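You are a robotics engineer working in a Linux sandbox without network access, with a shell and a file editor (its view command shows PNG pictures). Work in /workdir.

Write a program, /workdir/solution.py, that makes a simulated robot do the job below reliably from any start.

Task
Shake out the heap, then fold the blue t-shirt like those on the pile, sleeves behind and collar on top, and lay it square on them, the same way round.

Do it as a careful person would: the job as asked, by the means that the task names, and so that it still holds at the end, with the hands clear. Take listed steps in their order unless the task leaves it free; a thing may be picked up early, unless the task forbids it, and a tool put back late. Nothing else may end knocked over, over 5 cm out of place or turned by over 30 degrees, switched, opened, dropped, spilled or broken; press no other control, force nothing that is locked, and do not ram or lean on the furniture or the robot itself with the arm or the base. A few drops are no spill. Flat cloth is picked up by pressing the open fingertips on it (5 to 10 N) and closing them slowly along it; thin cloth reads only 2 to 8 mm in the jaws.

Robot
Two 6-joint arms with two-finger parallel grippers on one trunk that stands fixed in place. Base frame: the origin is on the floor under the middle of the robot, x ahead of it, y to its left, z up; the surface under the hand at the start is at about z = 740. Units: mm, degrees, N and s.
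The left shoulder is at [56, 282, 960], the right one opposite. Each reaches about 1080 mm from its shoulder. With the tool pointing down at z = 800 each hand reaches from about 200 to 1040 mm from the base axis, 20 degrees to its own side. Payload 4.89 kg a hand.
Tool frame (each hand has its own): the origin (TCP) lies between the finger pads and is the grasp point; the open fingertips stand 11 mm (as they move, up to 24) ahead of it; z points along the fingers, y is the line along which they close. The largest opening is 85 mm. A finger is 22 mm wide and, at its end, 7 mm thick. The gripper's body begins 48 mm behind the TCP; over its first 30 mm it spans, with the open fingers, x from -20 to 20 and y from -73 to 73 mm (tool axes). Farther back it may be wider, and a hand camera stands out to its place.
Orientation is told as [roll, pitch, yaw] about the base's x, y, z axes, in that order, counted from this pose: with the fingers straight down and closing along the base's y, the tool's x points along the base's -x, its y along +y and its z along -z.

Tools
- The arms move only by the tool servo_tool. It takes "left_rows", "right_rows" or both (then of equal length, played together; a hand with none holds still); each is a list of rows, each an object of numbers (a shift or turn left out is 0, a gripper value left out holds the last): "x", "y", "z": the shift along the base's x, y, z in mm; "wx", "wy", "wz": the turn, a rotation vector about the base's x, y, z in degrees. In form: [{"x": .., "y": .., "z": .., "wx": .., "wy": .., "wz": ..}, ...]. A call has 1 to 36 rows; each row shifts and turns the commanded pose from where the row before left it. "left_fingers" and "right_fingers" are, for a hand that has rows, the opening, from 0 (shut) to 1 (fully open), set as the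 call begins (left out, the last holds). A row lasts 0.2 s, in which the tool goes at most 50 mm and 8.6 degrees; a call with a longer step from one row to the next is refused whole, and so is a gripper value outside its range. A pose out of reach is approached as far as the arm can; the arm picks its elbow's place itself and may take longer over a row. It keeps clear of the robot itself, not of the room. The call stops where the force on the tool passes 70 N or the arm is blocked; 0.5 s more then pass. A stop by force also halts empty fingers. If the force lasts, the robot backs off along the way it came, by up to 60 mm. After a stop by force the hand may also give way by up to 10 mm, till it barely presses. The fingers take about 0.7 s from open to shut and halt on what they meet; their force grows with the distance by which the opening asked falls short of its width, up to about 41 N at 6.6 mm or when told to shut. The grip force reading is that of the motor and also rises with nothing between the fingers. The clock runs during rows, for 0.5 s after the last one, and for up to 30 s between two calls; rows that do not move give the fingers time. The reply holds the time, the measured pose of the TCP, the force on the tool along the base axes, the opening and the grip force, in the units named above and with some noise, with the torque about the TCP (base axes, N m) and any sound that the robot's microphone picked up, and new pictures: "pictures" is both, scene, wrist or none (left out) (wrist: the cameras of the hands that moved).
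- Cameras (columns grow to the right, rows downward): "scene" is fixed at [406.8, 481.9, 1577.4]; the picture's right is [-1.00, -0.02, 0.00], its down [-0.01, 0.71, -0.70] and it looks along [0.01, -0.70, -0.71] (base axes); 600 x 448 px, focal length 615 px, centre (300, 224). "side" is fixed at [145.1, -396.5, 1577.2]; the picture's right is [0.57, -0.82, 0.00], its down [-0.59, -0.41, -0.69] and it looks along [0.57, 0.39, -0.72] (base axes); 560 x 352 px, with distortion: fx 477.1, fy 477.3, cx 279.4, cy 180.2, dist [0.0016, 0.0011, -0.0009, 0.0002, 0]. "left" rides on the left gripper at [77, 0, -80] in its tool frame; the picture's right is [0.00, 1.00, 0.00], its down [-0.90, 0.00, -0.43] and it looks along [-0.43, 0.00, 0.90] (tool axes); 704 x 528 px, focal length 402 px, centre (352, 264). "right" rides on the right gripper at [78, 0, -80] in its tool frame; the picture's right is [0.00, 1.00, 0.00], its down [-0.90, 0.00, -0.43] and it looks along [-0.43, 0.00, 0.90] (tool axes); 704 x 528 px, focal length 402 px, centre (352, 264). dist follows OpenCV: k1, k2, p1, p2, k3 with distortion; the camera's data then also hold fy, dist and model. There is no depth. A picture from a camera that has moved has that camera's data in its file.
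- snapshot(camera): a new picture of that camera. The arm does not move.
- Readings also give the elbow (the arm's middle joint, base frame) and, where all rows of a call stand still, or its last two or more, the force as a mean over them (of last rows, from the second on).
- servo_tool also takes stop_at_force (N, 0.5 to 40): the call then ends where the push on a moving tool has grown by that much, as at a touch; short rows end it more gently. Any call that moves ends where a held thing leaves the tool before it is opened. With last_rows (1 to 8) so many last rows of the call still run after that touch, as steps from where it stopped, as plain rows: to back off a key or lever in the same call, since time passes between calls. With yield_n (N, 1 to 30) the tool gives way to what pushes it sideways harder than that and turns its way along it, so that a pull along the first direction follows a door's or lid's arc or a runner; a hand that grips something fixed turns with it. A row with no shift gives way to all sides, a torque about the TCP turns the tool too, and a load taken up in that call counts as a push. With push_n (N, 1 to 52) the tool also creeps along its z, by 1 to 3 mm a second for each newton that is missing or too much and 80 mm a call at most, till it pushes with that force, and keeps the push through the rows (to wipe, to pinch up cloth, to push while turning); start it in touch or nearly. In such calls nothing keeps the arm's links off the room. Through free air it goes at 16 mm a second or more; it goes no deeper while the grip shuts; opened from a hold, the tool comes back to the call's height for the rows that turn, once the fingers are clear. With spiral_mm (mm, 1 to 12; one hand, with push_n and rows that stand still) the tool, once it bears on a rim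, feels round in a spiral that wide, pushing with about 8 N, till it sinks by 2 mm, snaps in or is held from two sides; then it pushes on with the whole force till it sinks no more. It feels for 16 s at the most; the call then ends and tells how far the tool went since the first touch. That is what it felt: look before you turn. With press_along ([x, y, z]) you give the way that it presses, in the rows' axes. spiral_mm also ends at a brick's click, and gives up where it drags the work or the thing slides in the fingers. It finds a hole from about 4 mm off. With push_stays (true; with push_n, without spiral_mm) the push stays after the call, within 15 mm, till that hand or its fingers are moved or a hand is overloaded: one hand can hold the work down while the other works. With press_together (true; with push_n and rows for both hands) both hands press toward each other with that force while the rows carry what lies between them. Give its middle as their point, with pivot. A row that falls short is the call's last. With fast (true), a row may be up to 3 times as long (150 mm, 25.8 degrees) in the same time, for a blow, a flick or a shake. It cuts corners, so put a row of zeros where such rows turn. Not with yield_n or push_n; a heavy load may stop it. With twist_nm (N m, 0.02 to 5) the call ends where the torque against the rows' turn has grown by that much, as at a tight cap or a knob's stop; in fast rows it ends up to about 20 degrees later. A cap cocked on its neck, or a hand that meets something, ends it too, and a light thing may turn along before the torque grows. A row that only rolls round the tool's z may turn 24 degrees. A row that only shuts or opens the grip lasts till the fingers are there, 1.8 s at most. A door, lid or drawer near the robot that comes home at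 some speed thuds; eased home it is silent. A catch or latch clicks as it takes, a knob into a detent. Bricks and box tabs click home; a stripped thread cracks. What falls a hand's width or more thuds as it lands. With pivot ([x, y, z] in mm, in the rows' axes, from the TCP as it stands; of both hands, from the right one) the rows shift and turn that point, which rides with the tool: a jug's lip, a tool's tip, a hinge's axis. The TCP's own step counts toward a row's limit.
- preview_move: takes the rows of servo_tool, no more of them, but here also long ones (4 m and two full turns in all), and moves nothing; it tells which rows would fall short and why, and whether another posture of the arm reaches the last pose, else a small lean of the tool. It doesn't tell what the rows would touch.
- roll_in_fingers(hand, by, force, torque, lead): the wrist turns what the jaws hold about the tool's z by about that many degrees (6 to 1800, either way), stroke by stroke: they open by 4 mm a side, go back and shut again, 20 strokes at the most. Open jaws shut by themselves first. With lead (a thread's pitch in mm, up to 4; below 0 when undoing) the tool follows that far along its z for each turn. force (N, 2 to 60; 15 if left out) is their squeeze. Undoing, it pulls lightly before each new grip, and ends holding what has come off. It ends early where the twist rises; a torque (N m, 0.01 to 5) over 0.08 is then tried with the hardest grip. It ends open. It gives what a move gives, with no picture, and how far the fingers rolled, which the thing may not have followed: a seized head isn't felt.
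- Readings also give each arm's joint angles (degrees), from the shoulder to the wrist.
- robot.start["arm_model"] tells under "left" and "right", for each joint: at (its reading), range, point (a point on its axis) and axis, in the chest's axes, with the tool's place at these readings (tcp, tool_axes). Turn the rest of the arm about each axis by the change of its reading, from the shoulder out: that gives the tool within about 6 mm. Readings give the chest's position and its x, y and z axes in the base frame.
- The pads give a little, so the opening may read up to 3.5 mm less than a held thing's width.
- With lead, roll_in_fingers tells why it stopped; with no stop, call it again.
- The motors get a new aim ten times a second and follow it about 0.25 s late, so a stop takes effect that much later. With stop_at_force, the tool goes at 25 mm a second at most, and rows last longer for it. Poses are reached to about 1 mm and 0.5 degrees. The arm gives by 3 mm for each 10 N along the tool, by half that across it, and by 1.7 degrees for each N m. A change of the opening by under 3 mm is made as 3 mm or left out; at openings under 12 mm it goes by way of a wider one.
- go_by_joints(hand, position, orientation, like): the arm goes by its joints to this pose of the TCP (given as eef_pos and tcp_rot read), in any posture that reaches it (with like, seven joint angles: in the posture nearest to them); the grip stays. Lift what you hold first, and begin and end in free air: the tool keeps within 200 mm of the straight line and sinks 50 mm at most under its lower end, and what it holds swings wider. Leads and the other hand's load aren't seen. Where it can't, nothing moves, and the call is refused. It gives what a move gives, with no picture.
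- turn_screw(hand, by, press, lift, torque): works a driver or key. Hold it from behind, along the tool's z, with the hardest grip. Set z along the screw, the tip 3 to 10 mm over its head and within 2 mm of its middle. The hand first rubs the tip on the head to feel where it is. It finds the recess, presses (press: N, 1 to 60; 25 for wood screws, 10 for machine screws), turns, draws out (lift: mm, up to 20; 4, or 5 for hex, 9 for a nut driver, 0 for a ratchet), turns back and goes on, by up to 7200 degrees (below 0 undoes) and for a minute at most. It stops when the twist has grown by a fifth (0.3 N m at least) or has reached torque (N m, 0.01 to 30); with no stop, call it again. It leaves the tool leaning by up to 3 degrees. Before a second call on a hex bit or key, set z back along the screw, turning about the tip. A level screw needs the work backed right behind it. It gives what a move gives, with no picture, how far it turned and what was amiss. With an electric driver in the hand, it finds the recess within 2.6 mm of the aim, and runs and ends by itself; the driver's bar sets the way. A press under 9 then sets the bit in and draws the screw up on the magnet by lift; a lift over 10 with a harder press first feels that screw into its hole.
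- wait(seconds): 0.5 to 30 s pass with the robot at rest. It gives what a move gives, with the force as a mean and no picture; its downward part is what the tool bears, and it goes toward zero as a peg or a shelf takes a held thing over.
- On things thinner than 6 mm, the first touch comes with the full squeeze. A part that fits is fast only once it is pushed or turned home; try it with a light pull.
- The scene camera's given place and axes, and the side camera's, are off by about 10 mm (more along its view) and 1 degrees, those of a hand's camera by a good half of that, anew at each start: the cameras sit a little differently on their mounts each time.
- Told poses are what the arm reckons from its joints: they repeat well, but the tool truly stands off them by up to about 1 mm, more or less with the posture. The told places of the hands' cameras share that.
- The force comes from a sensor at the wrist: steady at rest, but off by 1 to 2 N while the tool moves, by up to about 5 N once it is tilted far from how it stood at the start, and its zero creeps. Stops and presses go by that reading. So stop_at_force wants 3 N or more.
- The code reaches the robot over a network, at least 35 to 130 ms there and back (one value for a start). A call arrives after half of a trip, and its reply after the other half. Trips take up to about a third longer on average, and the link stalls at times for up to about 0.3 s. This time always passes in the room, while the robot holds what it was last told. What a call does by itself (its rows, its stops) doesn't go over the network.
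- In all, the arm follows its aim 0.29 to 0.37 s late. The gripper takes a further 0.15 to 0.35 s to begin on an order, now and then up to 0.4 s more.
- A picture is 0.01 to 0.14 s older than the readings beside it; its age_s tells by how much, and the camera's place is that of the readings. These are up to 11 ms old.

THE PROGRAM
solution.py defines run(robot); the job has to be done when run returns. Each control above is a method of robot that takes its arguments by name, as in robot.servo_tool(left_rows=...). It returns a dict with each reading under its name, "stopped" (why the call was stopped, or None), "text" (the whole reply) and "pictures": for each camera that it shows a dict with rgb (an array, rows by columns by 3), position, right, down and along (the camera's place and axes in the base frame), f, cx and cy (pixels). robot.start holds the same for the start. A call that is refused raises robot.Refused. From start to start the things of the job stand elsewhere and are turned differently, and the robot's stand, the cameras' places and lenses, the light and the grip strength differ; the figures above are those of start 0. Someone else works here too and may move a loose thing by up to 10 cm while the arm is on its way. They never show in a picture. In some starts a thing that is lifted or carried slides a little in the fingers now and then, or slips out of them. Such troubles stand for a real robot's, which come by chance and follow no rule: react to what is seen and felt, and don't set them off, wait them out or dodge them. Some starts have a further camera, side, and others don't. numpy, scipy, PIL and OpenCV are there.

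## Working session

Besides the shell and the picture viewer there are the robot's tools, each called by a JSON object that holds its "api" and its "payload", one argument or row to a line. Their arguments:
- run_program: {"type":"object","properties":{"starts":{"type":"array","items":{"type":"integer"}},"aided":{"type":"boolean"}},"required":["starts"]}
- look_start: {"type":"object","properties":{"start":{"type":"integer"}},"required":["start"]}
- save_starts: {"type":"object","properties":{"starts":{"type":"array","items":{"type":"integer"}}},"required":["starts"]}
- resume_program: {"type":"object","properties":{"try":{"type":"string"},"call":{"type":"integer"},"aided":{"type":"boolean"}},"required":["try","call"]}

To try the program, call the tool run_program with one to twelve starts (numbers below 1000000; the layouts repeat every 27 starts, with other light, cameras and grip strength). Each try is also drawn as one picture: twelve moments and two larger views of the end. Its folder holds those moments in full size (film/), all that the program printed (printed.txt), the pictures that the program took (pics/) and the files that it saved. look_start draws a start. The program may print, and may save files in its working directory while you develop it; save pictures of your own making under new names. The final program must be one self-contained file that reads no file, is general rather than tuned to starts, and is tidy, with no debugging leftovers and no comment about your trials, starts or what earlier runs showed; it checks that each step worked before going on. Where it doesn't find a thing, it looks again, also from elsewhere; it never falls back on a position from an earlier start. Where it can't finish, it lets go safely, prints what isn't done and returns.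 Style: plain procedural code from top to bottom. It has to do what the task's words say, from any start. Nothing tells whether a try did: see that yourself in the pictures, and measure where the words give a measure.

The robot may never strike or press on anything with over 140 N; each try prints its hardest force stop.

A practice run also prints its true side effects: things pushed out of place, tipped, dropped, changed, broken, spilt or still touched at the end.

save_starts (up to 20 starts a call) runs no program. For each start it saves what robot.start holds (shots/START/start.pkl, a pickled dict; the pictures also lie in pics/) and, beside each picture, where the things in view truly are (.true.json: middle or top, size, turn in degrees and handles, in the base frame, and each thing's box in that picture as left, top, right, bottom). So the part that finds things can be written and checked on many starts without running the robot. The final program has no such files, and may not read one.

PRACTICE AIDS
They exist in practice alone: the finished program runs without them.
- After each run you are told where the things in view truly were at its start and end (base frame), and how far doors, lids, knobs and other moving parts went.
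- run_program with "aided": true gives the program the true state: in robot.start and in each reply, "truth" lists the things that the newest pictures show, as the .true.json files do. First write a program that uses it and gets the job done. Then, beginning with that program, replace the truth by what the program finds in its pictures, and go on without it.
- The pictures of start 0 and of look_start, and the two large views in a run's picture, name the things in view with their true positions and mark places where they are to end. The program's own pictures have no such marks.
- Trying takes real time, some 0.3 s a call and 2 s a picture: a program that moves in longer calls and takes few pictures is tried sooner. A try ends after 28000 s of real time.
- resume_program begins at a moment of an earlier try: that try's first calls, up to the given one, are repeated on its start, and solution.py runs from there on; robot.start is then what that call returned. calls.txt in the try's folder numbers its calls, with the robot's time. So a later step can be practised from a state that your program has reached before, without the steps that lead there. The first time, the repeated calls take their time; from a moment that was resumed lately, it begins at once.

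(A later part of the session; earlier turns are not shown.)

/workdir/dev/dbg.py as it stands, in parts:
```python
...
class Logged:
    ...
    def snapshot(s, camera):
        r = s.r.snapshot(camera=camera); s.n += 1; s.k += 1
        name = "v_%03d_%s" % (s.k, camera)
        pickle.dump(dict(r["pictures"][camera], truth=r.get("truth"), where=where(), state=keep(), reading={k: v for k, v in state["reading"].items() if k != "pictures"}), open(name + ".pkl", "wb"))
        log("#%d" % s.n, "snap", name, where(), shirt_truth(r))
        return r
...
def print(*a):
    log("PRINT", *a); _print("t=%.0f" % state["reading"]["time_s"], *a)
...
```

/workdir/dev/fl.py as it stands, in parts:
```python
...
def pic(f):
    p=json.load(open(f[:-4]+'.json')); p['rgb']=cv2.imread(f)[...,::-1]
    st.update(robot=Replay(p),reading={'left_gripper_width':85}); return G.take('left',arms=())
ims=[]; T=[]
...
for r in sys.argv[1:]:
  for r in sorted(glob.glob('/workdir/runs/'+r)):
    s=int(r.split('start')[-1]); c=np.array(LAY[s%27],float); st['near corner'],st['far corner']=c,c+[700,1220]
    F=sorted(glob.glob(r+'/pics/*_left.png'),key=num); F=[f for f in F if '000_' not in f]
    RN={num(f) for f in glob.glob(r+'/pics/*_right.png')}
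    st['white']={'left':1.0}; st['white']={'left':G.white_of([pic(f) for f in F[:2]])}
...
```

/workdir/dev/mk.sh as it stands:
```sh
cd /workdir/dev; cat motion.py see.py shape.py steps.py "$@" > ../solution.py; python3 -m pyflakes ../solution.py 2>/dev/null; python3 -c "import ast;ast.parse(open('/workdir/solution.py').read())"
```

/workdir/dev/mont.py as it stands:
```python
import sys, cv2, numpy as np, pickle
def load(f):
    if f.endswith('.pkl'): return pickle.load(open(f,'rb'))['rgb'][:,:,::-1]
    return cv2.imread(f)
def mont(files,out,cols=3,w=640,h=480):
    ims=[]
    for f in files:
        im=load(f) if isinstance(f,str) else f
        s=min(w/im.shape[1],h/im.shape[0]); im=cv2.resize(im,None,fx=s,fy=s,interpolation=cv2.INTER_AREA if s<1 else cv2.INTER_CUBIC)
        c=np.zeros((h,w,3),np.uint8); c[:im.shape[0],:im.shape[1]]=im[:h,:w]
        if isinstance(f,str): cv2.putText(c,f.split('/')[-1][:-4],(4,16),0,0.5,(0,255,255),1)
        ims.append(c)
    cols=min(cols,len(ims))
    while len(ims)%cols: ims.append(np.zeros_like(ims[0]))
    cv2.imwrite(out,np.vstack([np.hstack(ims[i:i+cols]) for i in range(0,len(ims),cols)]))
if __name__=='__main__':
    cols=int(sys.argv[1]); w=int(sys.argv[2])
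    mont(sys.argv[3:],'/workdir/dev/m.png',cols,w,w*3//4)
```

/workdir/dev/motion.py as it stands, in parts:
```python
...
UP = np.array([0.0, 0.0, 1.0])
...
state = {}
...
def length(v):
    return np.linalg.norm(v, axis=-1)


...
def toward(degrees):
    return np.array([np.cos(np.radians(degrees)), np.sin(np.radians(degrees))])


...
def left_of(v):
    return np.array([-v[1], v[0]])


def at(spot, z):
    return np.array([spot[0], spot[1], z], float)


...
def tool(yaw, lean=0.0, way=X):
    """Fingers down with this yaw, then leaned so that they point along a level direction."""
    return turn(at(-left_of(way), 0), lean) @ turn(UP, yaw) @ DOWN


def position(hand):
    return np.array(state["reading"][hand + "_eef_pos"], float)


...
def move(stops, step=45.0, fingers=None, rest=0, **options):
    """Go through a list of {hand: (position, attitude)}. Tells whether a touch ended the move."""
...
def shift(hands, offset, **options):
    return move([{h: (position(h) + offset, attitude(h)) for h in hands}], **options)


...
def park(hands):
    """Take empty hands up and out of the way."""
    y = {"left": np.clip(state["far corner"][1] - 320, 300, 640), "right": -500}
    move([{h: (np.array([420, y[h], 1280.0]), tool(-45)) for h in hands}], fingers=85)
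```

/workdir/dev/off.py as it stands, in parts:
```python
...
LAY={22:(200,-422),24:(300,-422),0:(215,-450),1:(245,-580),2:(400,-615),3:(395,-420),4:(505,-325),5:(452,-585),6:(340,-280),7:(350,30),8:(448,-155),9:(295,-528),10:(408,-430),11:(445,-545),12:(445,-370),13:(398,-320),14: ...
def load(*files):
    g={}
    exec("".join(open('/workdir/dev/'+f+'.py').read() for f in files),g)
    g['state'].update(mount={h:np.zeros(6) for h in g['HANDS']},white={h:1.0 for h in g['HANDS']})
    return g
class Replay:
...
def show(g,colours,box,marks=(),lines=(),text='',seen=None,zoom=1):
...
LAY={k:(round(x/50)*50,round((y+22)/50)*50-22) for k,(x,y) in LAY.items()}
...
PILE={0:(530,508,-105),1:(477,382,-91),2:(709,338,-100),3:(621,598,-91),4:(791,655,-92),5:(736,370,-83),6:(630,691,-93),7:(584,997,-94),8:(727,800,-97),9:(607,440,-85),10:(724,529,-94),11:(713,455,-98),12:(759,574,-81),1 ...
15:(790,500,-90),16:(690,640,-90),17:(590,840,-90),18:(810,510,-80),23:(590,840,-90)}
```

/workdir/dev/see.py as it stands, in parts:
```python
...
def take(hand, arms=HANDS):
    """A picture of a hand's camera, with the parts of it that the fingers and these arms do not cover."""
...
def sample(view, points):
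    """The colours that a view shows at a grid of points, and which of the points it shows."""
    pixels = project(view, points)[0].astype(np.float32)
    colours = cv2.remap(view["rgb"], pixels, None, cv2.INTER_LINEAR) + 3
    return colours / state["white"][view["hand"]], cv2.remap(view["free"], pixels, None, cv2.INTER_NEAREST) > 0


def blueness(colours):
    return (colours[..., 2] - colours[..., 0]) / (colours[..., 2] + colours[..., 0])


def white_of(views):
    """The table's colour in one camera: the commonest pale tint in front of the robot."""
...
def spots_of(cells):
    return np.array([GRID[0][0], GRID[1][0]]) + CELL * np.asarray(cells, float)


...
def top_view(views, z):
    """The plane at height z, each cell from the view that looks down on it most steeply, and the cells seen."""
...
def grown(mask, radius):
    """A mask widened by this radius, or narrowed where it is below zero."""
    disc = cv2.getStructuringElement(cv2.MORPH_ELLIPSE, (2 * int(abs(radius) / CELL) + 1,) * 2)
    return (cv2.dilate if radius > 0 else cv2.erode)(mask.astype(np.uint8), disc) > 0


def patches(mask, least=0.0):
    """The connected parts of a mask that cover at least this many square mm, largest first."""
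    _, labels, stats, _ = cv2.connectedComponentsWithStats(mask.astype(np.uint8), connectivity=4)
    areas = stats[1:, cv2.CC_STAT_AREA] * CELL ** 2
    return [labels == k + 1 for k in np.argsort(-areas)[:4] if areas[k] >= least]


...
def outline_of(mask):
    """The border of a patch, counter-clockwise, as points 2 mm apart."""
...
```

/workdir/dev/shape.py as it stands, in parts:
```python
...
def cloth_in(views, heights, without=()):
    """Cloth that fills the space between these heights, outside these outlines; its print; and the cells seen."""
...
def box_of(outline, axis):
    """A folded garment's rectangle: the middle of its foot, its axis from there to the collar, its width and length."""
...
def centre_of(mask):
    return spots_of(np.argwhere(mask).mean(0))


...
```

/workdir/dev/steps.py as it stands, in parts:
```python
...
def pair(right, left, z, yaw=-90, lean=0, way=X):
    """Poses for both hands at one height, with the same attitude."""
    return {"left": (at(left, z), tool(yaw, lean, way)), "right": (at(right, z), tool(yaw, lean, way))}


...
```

View /workdir/dev/m.png

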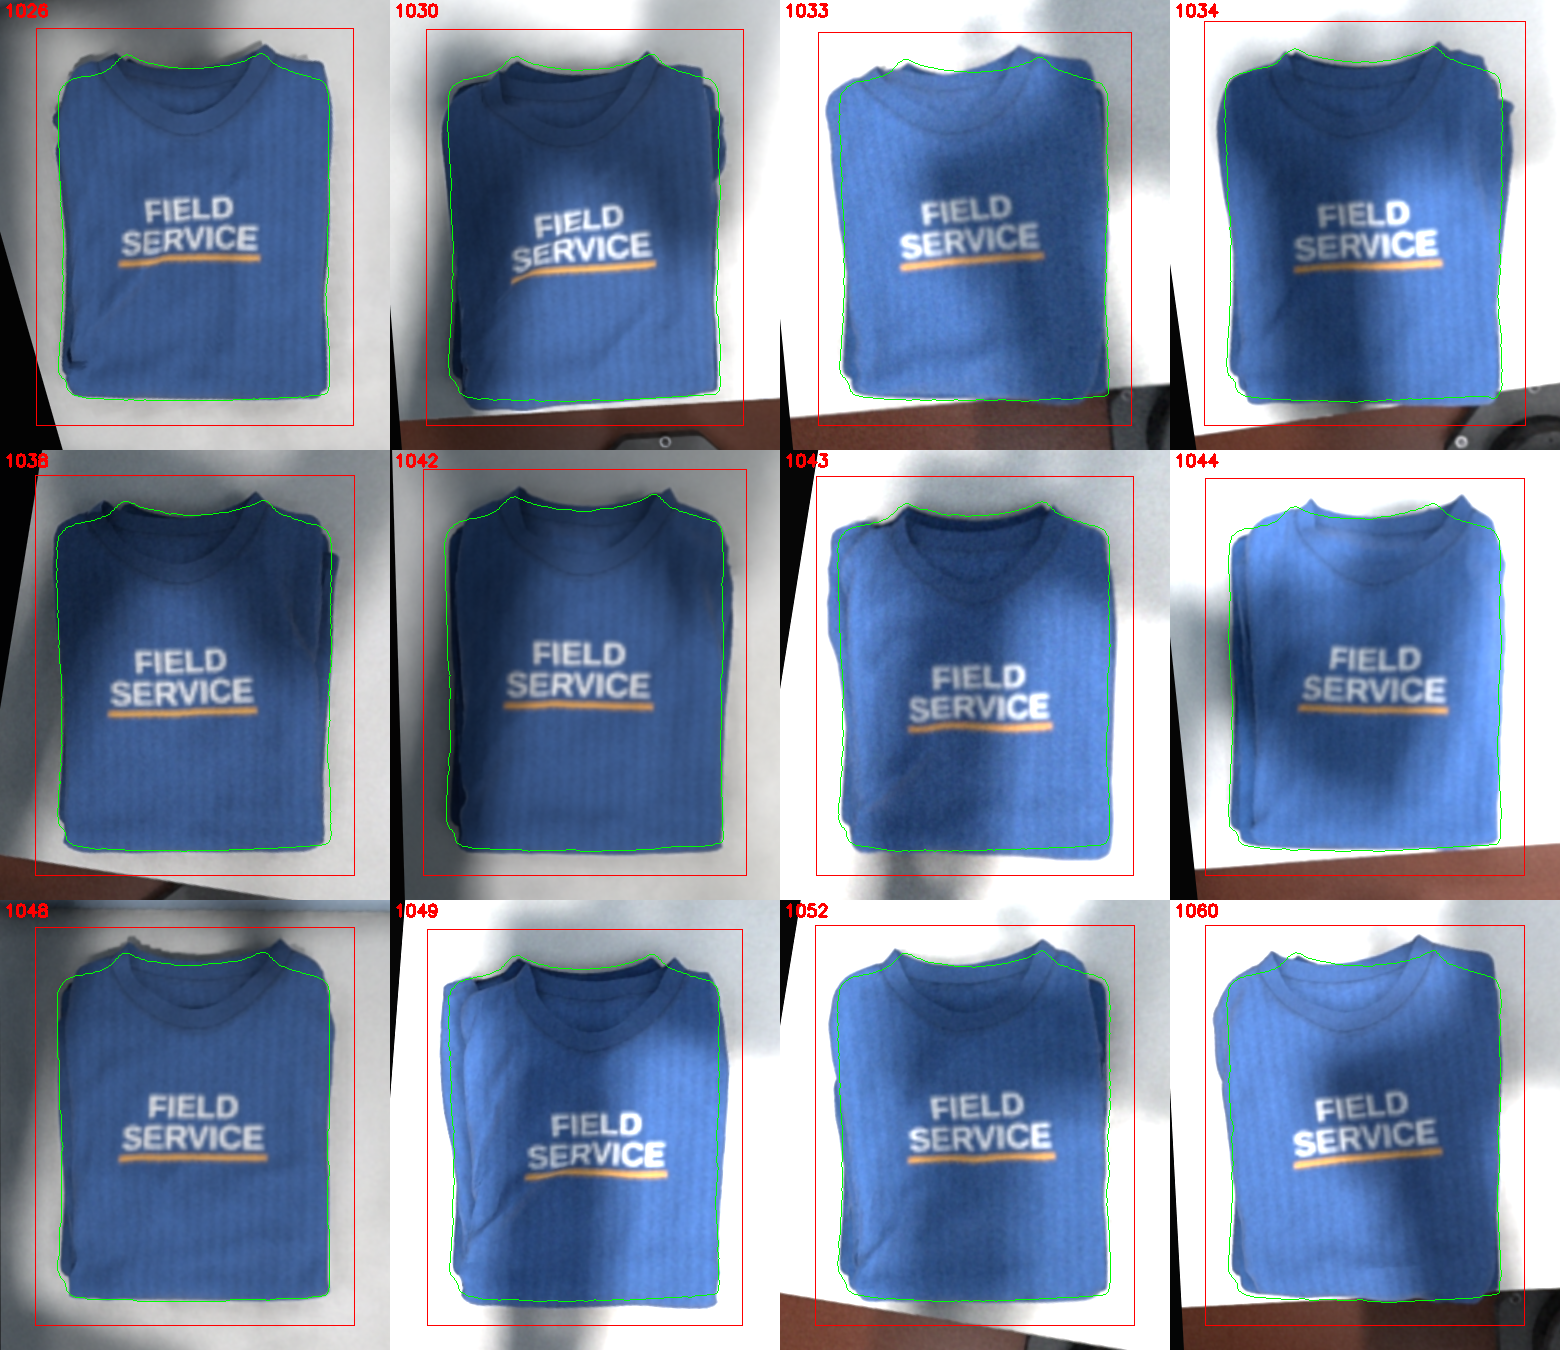

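```bash
cd /workdir/dev; cat > fp.py <<'E'
"""fp.py RUNS: strip and package face down (final build)"""
from off import *
g=load('motion','see','shape'); st=g['state']; from types import SimpleNamespace as N; G=N(**g)
def pic(f):
    p=json.load(open(f[:-4]+'.json')); p['rgb']=cv2.imread(f)[...,::-1]; h='left' if 'left' in f else 'right'
    st.update(robot=Replay(p),reading={h+'_gripper_width':85}); return G.take(h,arms=())
ims=[]
num=lambda f:int(f.split('/')[-1].split('_')[0])
for r in sys.argv[1:]:
  for r in sorted(glob.glob('/workdir/runs/'+r)):
    s=int(r.split('start')[-1]); c=np.array(LAY[s%27],float); st['near corner'],st['far corner']=c,c+[700,1220]
    A={num(f):f for f in glob.glob(r+'/pics/*.png') if '000_' not in f}; K=sorted(A)
    st['white']={'left':1.0,'right':1.0}; st['white']={h:G.white_of([pic(A[k]) for k in K[:4] if h in A[k]]) for h in G.HANDS}
    pairs=[k for k in K if 'left' in A[k] and k+1 in A and 'right' in A[k+1] and k>30]
    high=[k for k in pairs if pic(A[k])['eye'][2]>1150]
    print(s,[ (k,A[k][-9:-4].strip('_')[0]) for k in K if k>high[1]-1])
    row=[]
    for k in high[:3]:
        V=[pic(A[k]),pic(A[k+1])]; col,seen=G.top_view(V,750)
        if not row:
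            m=G.patches(G.cloth_in(V,[744])[0])[0]; P=G.spots_of(np.argwhere(m)); x0,y0=P.min(0)-20
        row.append(show(g,col*1.2,(x0,y0,x0+(520 if not row else 360),y0+760),text=s,zoom=1))
    row=[np.pad(i,((0,260-i.shape[0] if n==0 else 180-i.shape[0]),(0,380-i.shape[1]),(0,0))) for n,i in enumerate(row)]
    ims.append(np.vstack(row))
while len(ims)%4: ims.append(ims[0]*0)
cv2.imwrite('/workdir/dev/m.png',np.vstack([np.hstack(ims[i:i+4]) for i in range(0,len(ims),4)]))
E
python3 fp.py '054*1033' '054*1034' '054*1043' '054*1049' '054*1052' '054*1060' '054*1030' '054*1048'
```

```text
1033 [(120, 'l'), (121, 'r'), (125, 'l'), (136, 'l'), (137, 'r'), (140, 'l'), (148, 'l'), (150, 'l'), (151, 'r'), (153, 'l'), (154, 'r'), (171, 'l'), (185, 'l')]
1034 [(120, 'l'), (121, 'r'), (123, 'l'), (124, 'r'), (137, 'l'), (138, 'r'), (141, 'l'), (149, 'l'), (151, 'l'), (152, 'r'), (154, 'l'), (155, 'r'), (172, 'l'), (186, 'l')]
1043 [(118, 'l'), (119, 'r'), (122, 'l'), (123, 'r'), (136, 'l'), (137, 'r'), (139, 'l'), (147, 'l'), (149, 'l'), (150, 'r'), (152, 'l'), (153, 'r'), (170, 'l'), (184, 'l')]
1049 [(120, 'l'), (121, 'r'), (124, 'l'), (125, 'r'), (138, 'l'), (139, 'r'), (141, 'l'), (150, 'l'), (152, 'l'), (153, 'r'), (155, 'l'), (156, 'r'), (172, 'l'), (187, 'l')]
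1052 [(120, 'l'), (121, 'r'), (123, 'l'), (124, 'r'), (137, 'l'), (138, 'r'), (140, 'l'), (150, 'l'), (152, 'l'), (153, 'r'), (155, 'l'), (156, 'r'), (173, 'l'), (187, 'l')]
1060 [(119, 'l'), (120, 'r'), (124, 'l'), (136, 'l'), (137, 'r'), (139, 'l'), (148, 'l'), (151, 'l'), (152, 'r'), (154, 'l'), (155, 'r'), (171, 'l'), (186, 'l')]
1030 [(121, 'l'), (122, 'r'), (125, 'l'), (126, 'r'), (138, 'l'), (139, 'r'), (142, 'l'), (150, 'l'), (152, 'l'), (153, 'r'), (155, 'l'), (156, 'r'), (173, 'l'), (188, 'l')]
1048 [(132, 'l'), (133, 'r'), (135, 'l'), (136, 'r'), (149, 'l'), (150, 'r'), (152, 'l'), (160, 'l'), (162, 'l'), (163, 'r'), (165, 'l'), (166, 'r'), (183, 'l'), (197, 'l'), (205, 'l')]
```

View /workdir/dev/m.png

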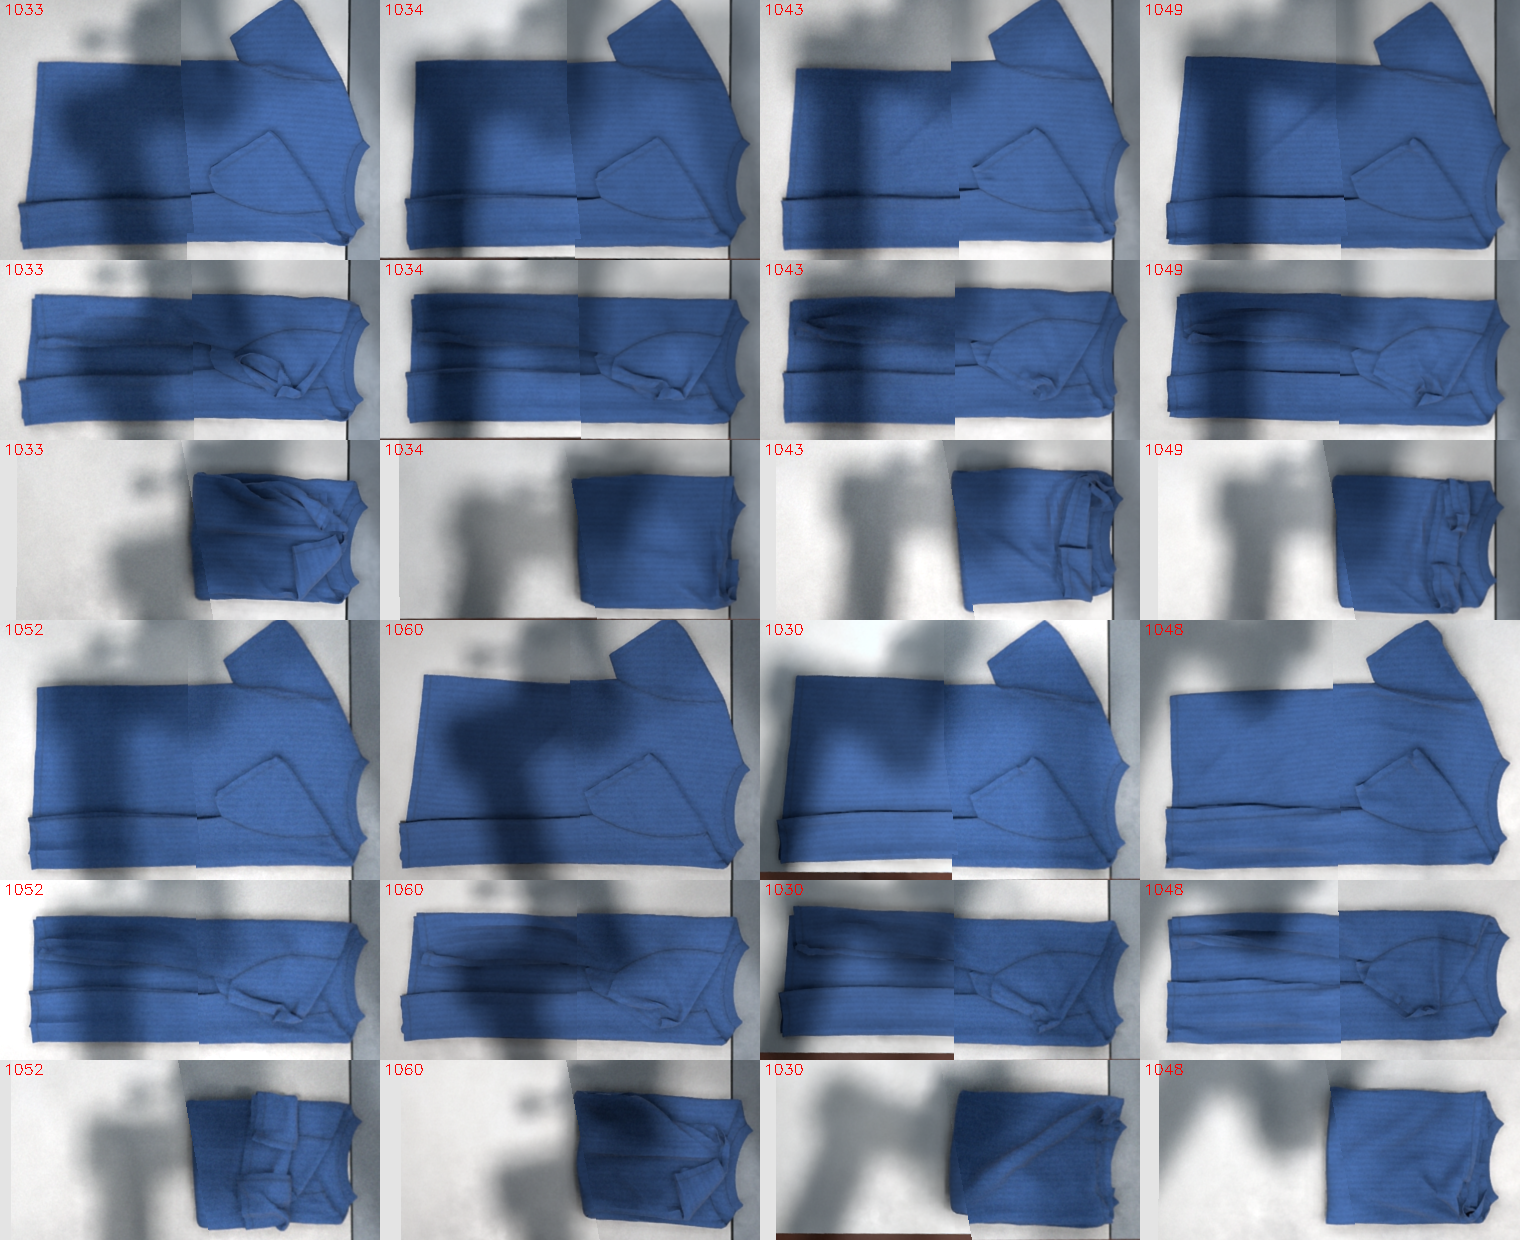

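```bash
cd /workdir/dev; cat > fc.py <<'E'
"""fc.py RUNS: before and after the push, aligned on the print"""
from off import *
g=load('motion','see','shape'); st=g['state']; from types import SimpleNamespace as N; G=N(**g)
def pic(f):
    p=json.load(open(f[:-4]+'.json')); p['rgb']=cv2.imread(f)[...,::-1]
    st.update(robot=Replay(p),reading={'left_gripper_width':85}); return G.take('left',arms=())
ims=[]
num=lambda f:int(f.split('/')[-1].split('_')[0])
for r in sys.argv[1:]:
  for r in sorted(glob.glob('/workdir/runs/'+r)):
    s=int(r.split('start')[-1]); c=np.array(LAY[s%27],float); st['near corner'],st['far corner']=c,c+[700,1220]
    F=sorted(glob.glob(r+'/pics/*_left.png'),key=num); F=[f for f in F if '000_' not in f]
    RN={num(f) for f in glob.glob(r+'/pics/*_right.png')}
    st['white']={'left':1.0}; st['white']={'left':G.white_of([pic(f) for f in F[:2]])}
    last=max(RN); after=[f for f in F if num(f)>last][0]
    ax=G.toward(PILE[s%27][2]+90); pair=[]
    for f in (after,F[-1]):
        v=pic(f); col,seen=G.top_view([v],797); cen=v['eye']+v['axes']@[0,-0.22,1]*600
        P=min(G.patches(G.cloth_in([v],[780,795])[0],5e4),key=lambda p:G.length(G.centre_of(p)-cen[:2]))
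        b=G.box_of(G.outline_of(P),ax); m=G.grown(P,-25)&(G.blueness(col)<-0.1); Q=G.spots_of(np.argwhere(m))
        c0=Q.mean(0); u=np.linalg.svd(Q-c0)[2][0]; A=G.left_of(u)*np.sign(G.left_of(u)@ax); c0=c0+G.left_of(A)*(np.percentile((Q-c0)@G.left_of(A),[1,99]).mean())
        a,bb=np.meshgrid(np.arange(245,-175,-1.0),np.arange(180,-180,-1.0),indexing='ij')
        im=G.sample(v,np.dstack([c0+a[...,None]*A+bb[...,None]*G.left_of(A),np.full(a.shape,797.0)]))[0][...,::-1]
        base=cv2.GaussianBlur(im[...,0],(0,0),25)[...,None]; im=np.ascontiguousarray(np.uint8(np.clip(im/base*150,0,255)))
        for x in (45,315): im[::4,x]=(0,255,0)
        cv2.putText(im,'%d eye %.0f'%(s,(v['eye'][:2]-c0)@G.left_of(A)),(4,16),0,0.55,(0,0,255),2); pair.append(im)
    ims+=pair
while len(ims)%4: ims.append(ims[0]*0)
cv2.imwrite('/workdir/dev/m.png',np.vstack([np.hstack(ims[i:i+4]) for i in range(0,len(ims),4)]))
E
python3 fc.py '054*1030' '054*1033' '054*1034' '054*1038' '054*1052' '054*1026'
```

```text
(no output)
```

View /workdir/dev/m.png

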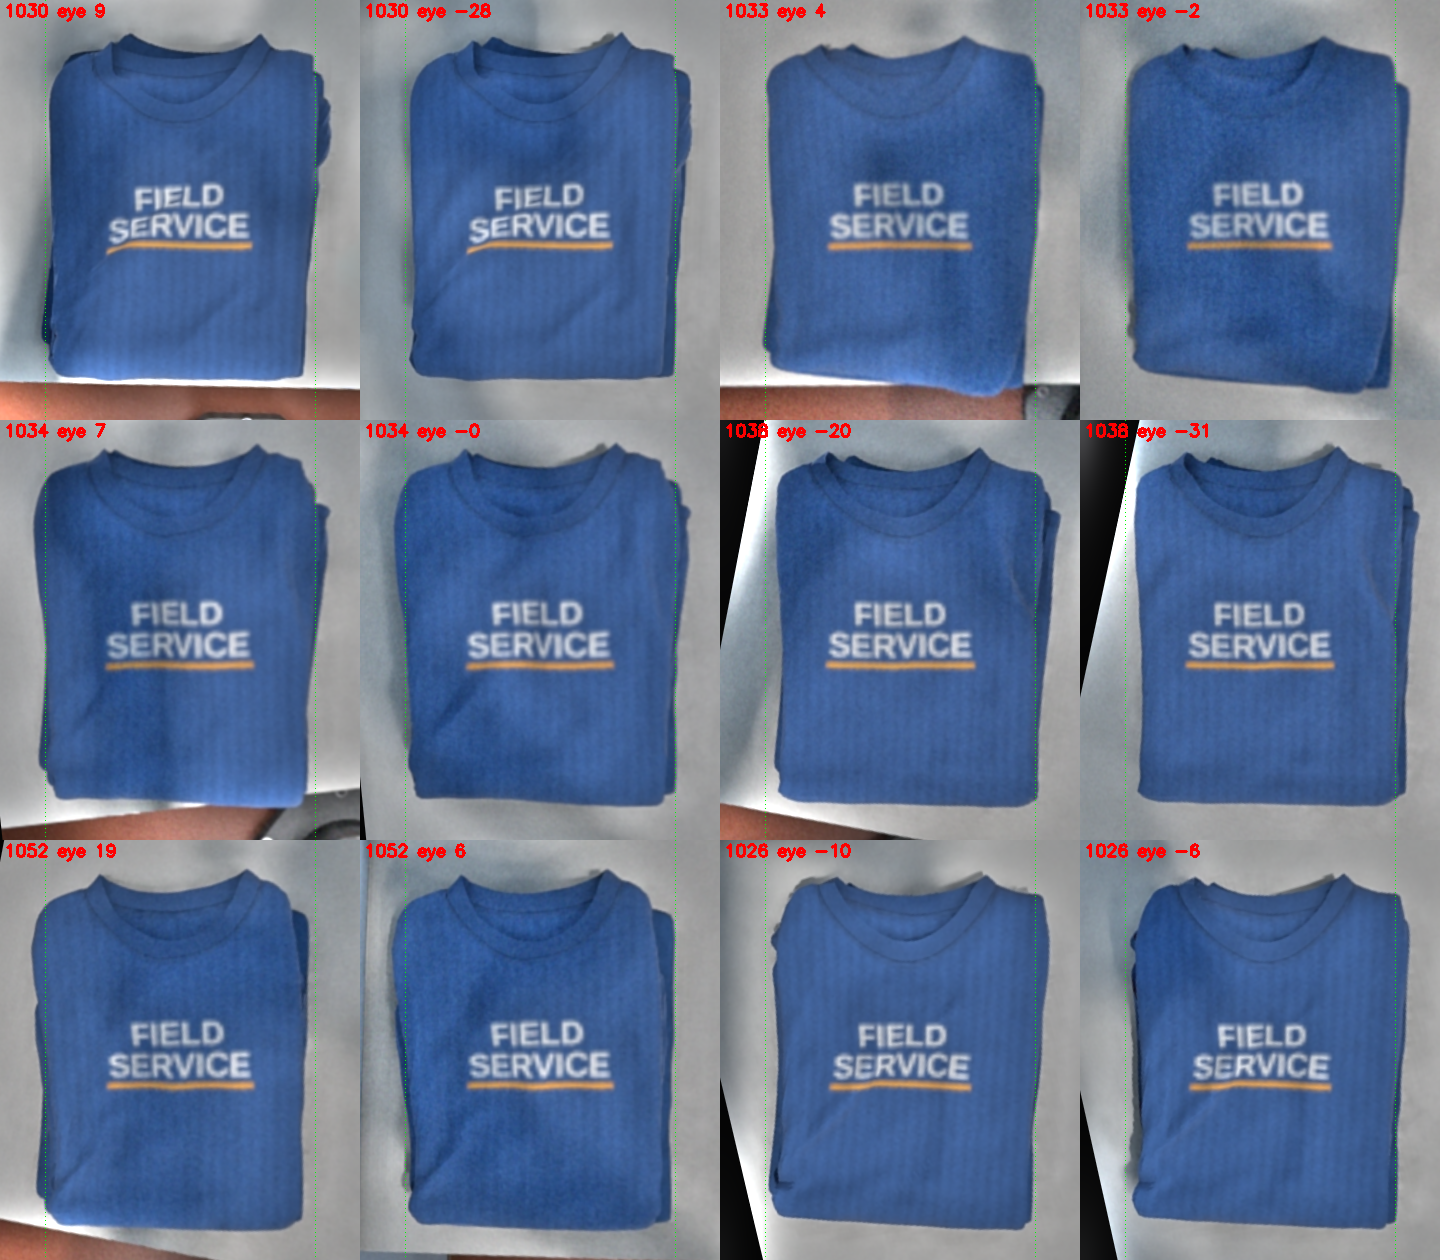

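View /workdir/runs/054_start1049/film.png

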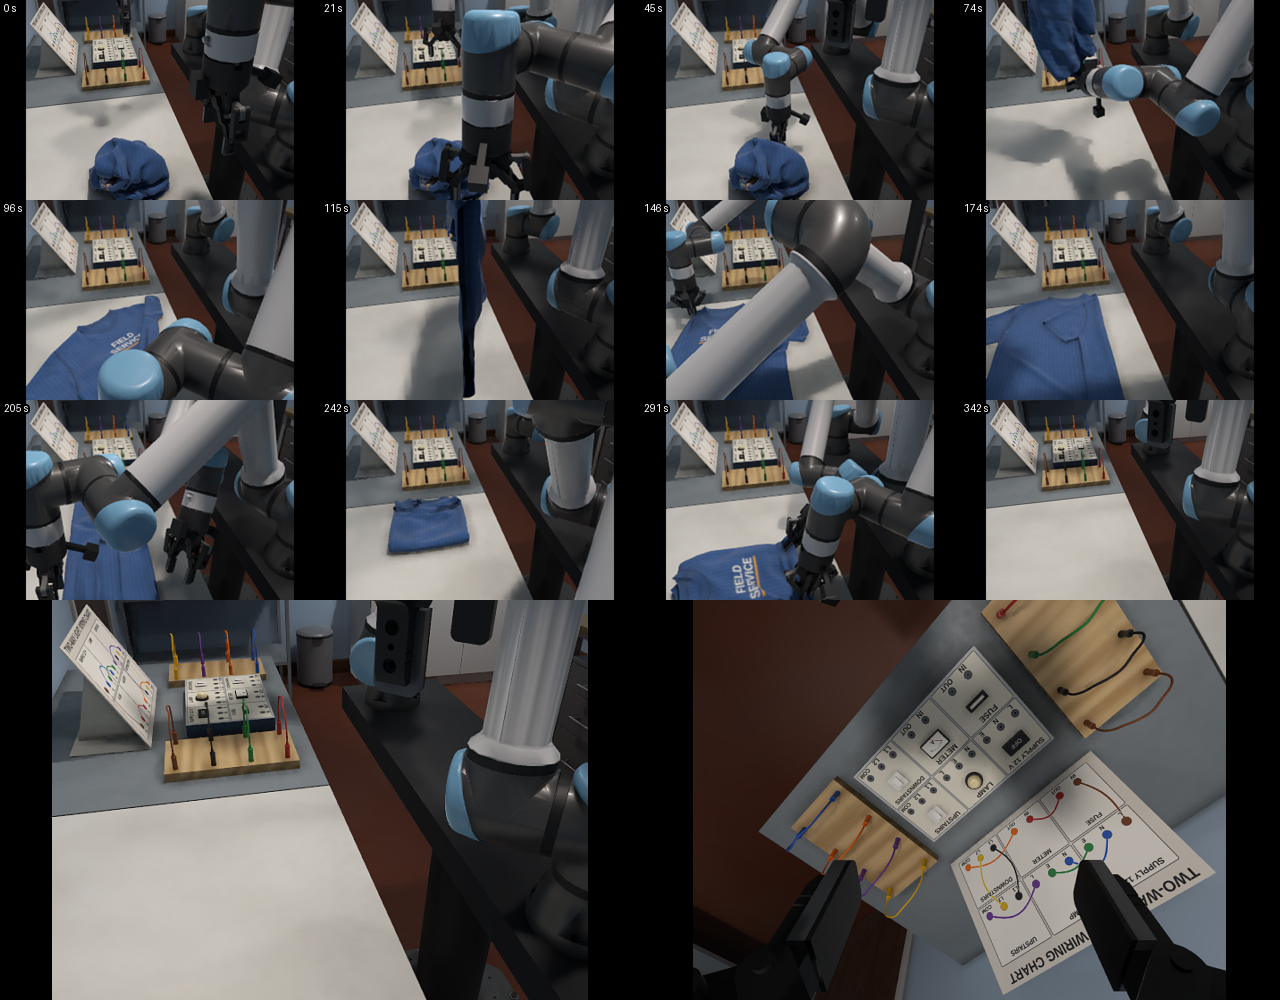

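```bash
cd /workdir/runs; ls 054_start1049/film 054_start1049
```

```text
054_start1049:
calls.txt
film
film.png
pics
printed.txt
solution.py

054_start1049/film:
00_0s.png
01_21s.png
02_45s.png
03_74s.png
04_96s.png
05_115s.png
06_146s.png
07_174s.png
08_205s.png
09_242s.png
10_291s.png
11_342s.png
```

```bash
cd /workdir/dev; cat res.py | head -40; cat prof.py | head -30; tail -3 ../runs/054_start1049/calls.txt; tail -3 ../runs/054_start1030/calls.txt; cat dbg.py
```

```text
"""res.py RUNDIR CALL body.py: build a solution.py that restores the program's state as of that call and runs body()"""
import sys,re,pickle,base64,subprocess
run,call,body=sys.argv[1],int(sys.argv[2]),sys.argv[3]
name=None
for l in open('/workdir/runs/%s/log.txt'%run):
    m=re.match(r'#(\d+) snap (\S+)',l)
    if m:
        name=m.group(2)
        if int(m.group(1))>=call: break
st=pickle.load(open('/workdir/runs/%s/%s.pkl'%(run,name),'rb'))['state']
open('_r.py','w').write('''
import base64
def run(robot):
    state.clear(); state.update(pickle.loads(base64.b64decode(%r)))
    state.update(robot=Logged(robot), reading=robot.start); state.setdefault("stacking", False)
    try: body()
    except Trouble as t: print("TROUBLE", t)
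def shot(name, cam="scene"):
    cv2.imwrite(name + ".png", np.uint8(state["robot"].r.snapshot(camera=cam)["pictures"][cam]["rgb"][..., ::-1]))
'''%base64.b64encode(pickle.dumps(st)))
subprocess.run(['sh','mk.sh','dbg.py','_r.py',body]); print('state of',name)
from off import *
g=load('motion','see','shape'); st=g['state']
globals().update({k:g[k] for k in 'length unit heading cloth_in patches outline_of spots_of grown top_view left_of X Y box_of middle_of collar_of sample at filled line_through edge_facing'.split()})
def pr(o,org,ax,ss):
    s=(org-o)@ax; l=(o-org)@left_of(ax)
    return ' '.join('%4.0f/%-4.0f'%(l[abs(s-t)<3].min(),l[abs(s-t)<3].max()) if (abs(s-t)<3).any() else '   -    ' for t in ss)
for run in sys.argv[1].split(','):
  for r in sorted(glob.glob('/workdir/runs/%s_start*'%run)):
    F=sorted(glob.glob(r+'/v_*.pkl'))[14:]; P=[pickle.load(open(f,'rb')) for f in F]; W=[p['where'] for p in P]
    def stage(key,z,skip=True):
        k=[i for i,w in enumerate(W) if key(w)]
        if not k: return None
        j=[k[-1]]
        while j[0]-1 in k: j.insert(0,j[0]-1)
        st.update(P[j[-1]]['state']); cl=cloth_in([view(g,F[i]) for i in j],z)[0]
        if skip: cl=cl&~grown(filled(st['pile']['outline']),10)
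        return outline_of(patches(cl)[0])
    o=stage(lambda w:'fold_far_side/find_shirt' in w,[744])
    if o is None: continue
    print(r[-11:])
    p,ax,_=line_through(edge_facing(o,-X)); ax*=-np.sign(ax[1]); c=collar_of(o,ax)
    if c is None: continue
    print('  down ',pr(o,c[0],ax,(70,160,340,480,620)),'collar tilt %.1f'%g['angle_between'](ax,c[1]),'line %.0f'%((p-c[0])@left_of(ax)))
    o=stage(lambda w:'fold_hem/find_shirt' in w,[744])
    if o is None: continue
    b=box_of(o,ax); c=collar_of(o,ax)
    if c: print('  strip',pr(o,c[0],ax,(70,160,340,480,620)),'collar tilt %.1f'%g['angle_between'](ax,c[1]),'box %.1f'%g['angle_between'](ax,b['axis']),'len %.0f'%b['length'])
    o=stage(lambda w:'find_package' in w,[748])
    if o is None: continue
    b=box_of(o,ax); c=collar_of(o,ax); e=line_through(edge_facing(o,-ax))[1]; e=left_of(e)*np.sign(left_of(e)@ax)
158 339.1 s servo_tool
159 340.1 s servo_tool
160 341.9 s servo_tool
158 357.2 s servo_tool
159 358.3 s servo_tool
160 360.0 s servo_tool
# ---- development only
import time, pickle, inspect
T0 = time.time(); SKIP = "run retried inspect_logged look_closely servo move take main".split()
def log(*a):
    with open("log.txt", "a") as f:
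        f.write(" ".join(str(np.round(x, 1).tolist() if isinstance(x, (np.ndarray, float)) else x) for x in a) + "\n")
def where():
    return "/".join(f.function for f in inspect.stack(0)[2:12][::-1] if f.function not in SKIP and f.function[0] not in "<_")
def shirt_truth(r):
    return [(t["own_corners"], t["neck"], t["top_z"], t["corners"]) if "own_corners" in t else (t["centre"], t["yaw"]) for t in r.get("truth") or [] if "shirt" in t["name"]]
def keep():
    return {k: v for k, v in state.items() if k not in ("robot", "reading", "views")}
class Logged:
    def __init__(s, robot):
        s.r = robot; s.n = 0; s.k = 0; s.start = robot.start; s.Refused = robot.Refused
    def note(s, r, tag):
        s.n += 1
        log("#%d" % s.n, tag, "t=%.1f real=%.0f" % (r["time_s"], time.time() - T0), "STOP " + r["stopped"][:90] if r.get("stopped") else "")
        for h in HANDS:
            log("    ", h, r[h + "_eef_pos"], r[h + "_tcp_rot"], "F", r[h + "_contact_force"], "w", r[h + "_gripper_width"], r[h + "_finger_force"], r[h + "_joint angles"])
        extra = [l for l in r.get("text", "").split("\n") if not l.startswith(("time_s", "left", "right", "chest", "stopped in row"))]
        if extra: log("     text", " | ".join(extra)[:400])
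        return r
    def servo_tool(s, **a): return s.note(s.r.servo_tool(**a), where())
    def wait(s, **a): return s.note(s.r.wait(**a), where())
    def snapshot(s, camera):
        r = s.r.snapshot(camera=camera); s.n += 1; s.k += 1
        name = "v_%03d_%s" % (s.k, camera)
        pickle.dump(dict(r["pictures"][camera], truth=r.get("truth"), where=where(), state=keep(), reading={k: v for k, v in state["reading"].items() if k != "pictures"}), open(name + ".pkl", "wb"))
        log("#%d" % s.n, "snap", name, where(), shirt_truth(r))
        return r
PICS = []
def draw(marks=()):
    name, im, a = PICS[-1]
    for p, d in marks:
        q = [tuple(int(v) for v in (np.array(im.shape[1::-1]) - 1 - (cells_of(np.asarray(x)[:2]) - a)[::-1])) for x in (p - d, p + d)]
        cv2.line(im, *q, (0, 0, 255), 2)
    cv2.imwrite(name, im)
_inspect = look_closely
def inspect_logged(spots, heights, pick, again=2):
    patch, printed = _inspect(spots, heights, pick, again)
    col, seen = top_view(state["views"], heights[-1])
    im = np.clip(col[..., ::-1] * 190, 0, 255).astype(np.uint8); im[~seen] = 90
    im[patch & ~grown(patch, -2)] = (0, 255, 0)
    a = np.maximum(cells_of(state["near corner"] - [120, 60]), 0); b = cells_of(state["far corner"])
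    im = np.ascontiguousarray(im[a[0]:b[0], a[1]:b[1]][::-1, ::-1])
    w = where()
    cv2.putText(im, "%d %s" % (len(PICS), w[-60:]), (3, 14), 0, 0.45, (0, 0, 255), 1)
    PICS.append(("top_%02d.png" % len(PICS), im, a)); draw()
    log("INSPECT", len(PICS) - 1, w, "area", int(patch.sum() * 4), "print", int(printed.sum() * 4), "views", len(state["views"]))
    return patch, printed
look_closely = inspect_logged
_pinch = pinch
def pinch(grips, *a, **k):
    draw([(s, 20 * R[:2, 1]) for s, R in grips.values()])
    log("PINCH", where(), {h: (np.round(s).tolist(), round(heading(R[:, 1]) - 90), round(np.degrees(np.arccos(min(1, -R[2, 2]))))) for h, (s, R) in grips.items()})
    return _pinch(grips, *a, **k)
_box_of = box_of
def box_of(*a):
    b = _box_of(*a)
    log("BOX", where(), "foot", b["foot"], "mid", middle_of(b), "axis %.1f w %.0f l %.0f" % (heading(b["axis"]), b["width"], b["length"]))
    return b
_run = run
def run(robot):
    _run(Logged(robot))
_overhang = overhang
def overhang(o, b):
    r = _overhang(o, b); al, be = (o - b["foot"]) @ b["axis"], (o - b["foot"]) @ left_of(b["axis"])
    log("OVERHANG", where(), r, "left %.0f right %.0f near %.0f far %.0f" % (be.max() - b["width"] / 2, -be.min() - b["width"] / 2, -al.min(), al.max() - b["length"])); return r
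_print = print
def print(*a):
    log("PRINT", *a); _print("t=%.0f" % state["reading"]["time_s"], *a)
ATTEMPTS = 5
```

```bash
cd /workdir/dev; cat > sv.py <<'E'

def run(robot):
    state.clear(); state.update(robot=robot, reading=robot.start, stacking=False)
    state["near corner"], state["far corner"] = np.array([300., -122]), np.array([1000., 1098])
    m = np.array([582., 819])
    def side(name, az, d):
        R = tool(az, 66, toward(az)); p = m - d * toward(az)
        move([{"left": (at(p, 1050), R)}, {"left": (at(p, 872), R)}], fingers=85, rest=2)
        cv2.imwrite(name + ".png", np.uint8(robot.snapshot(camera="left")["pictures"]["left"]["rgb"][..., ::-1]))
        shift(["left"], 180 * UP)
    side("a", 90, 290); side("b", 20, 300)
E
sh mk.sh sv.py
```

```text
(no output)
```

{"api": "resume_program", "payload": {
  "try": "054_start1049",
  "call": 160
}}

```text
start 1049: the program crashed; ended at 346 s after 1 calls; force stops 0; side effects: none; picture: runs/055_start1049/film.png
truly, at the start (base frame, mm): blue t-shirt middle [506.0, 338.0, 784.0], its own corners (two of the hem, then the upper outer ends) [[414.0, 316.0, 745.0], [514.0, 359.0, 742.0], [444.0, 200.0, 752.0], [429.0, 388.0, 741.0]], the middle of its top edge [620.0, 322.0, 744.0], 12% lying open
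truly, at the end (base frame, mm): blue t-shirt middle [582.0, 819.0, 792.0], its own corners (two of the hem, then the upper outer ends) [[749.0, 962.0, 777.0], [720.0, 790.0, 797.0], [645.0, 866.0, 794.0], [639.0, 764.0, 814.0]], the middle of its top edge [758.0, 823.0, 781.0], 28% lying open; folded blue t-shirt middle [607.0, 823.0, 769.0], turned -84.0 degrees; folded blue t-shirt middle [619.0, 832.0, 749.0], turned -85.0 degrees
Traceback (most recent call last):
  File "solution.py", line 1088, in run
    side("a", 90, 290); side("b", 20, 300)
    ~~~~^^^^^^^^^^^^^^
  File "solution.py", line 1085, in side
    move([{"left": (at(p, 1050), R)}, {"left": (at(p, 872), R)}], fingers=85, rest=2)
    ~~~~^^^^^^^^^^^^^^^^^^^^^^^^^^^^^^^^^^^^^^^^^^^^^^^^^^^^^^^^^^^^^^^^^^^^^^^^^^^^^
  File "solution.py", line 203, in move
    raise Trouble(stopped or "a hand fell short of its goal")
<run_path>.Trouble: a hand fell short of its goal
```

```bash
cd /workdir/dev; cat > sv.py <<'E'

def run(robot):
    state.clear(); state.update(robot=robot, reading=robot.start, stacking=False)
    state["near corner"], state["far corner"] = np.array([300., -122]), np.array([1000., 1098])
    m = np.array([600., 819])
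    def side(name, hand, az, d, z=872):
        R = tool(az, 66, toward(az)); p = m - d * toward(az)
        try:
            move([{hand: (at(p, 1100), tool(az, 20, toward(az)))}, {hand: (at(p, 1050), R)}, {hand: (at(p, z), R)}], fingers=85, rest=2)
        except Trouble as t: print(name, t, position(hand))
        cv2.imwrite(name + ".png", np.uint8(robot.snapshot(camera=hand)["pictures"][hand]["rgb"][..., ::-1]))
        try: shift([hand], 180 * UP)
        except Trouble as t: print(name, t)
    side("b", "left", 35, 230); side("c", "left", 60, 230); park(["left"])
    side("a", "right", 75, 330)
E
sh mk.sh sv.py
```

```text
(no output)
```

{"api": "resume_program", "payload": {
  "try": "054_start1049",
  "call": 160
}}

```text
start 1049: the program ran to its end; ended at 369 s after 10 calls; force stops 0; side effects: none; picture: runs/056_start1049/film.png
truly, at the start (base frame, mm): blue t-shirt middle [506.0, 338.0, 784.0], its own corners (two of the hem, then the upper outer ends) [[414.0, 316.0, 745.0], [514.0, 359.0, 742.0], [444.0, 200.0, 752.0], [429.0, 388.0, 741.0]], the middle of its top edge [620.0, 322.0, 744.0], 12% lying open
truly, at the end (base frame, mm): blue t-shirt middle [582.0, 819.0, 792.0], its own corners (two of the hem, then the upper outer ends) [[749.0, 962.0, 777.0], [720.0, 790.0, 797.0], [645.0, 866.0, 794.0], [639.0, 764.0, 814.0]], the middle of its top edge [758.0, 823.0, 781.0], 28% lying open; folded blue t-shirt middle [607.0, 823.0, 769.0], turned -84.0 degrees
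```

```bash
cd /workdir; cp dev/old/final_054.py solution.py; ls runs/056*; python3 -c "
import cv2,numpy as np,glob
I=[cv2.imread(f) for f in sorted(glob.glob('runs/056*/[abc].png'))]
while len(I)<4: I.append(I[0]*0)
cv2.imwrite('dev/m.png',np.vstack([np.hstack(I[:2]),np.hstack(I[2:])]))"
```

```text
a.png
b.png
c.png
calls.txt
film
film.png
pics
printed.txt
solution.py
```

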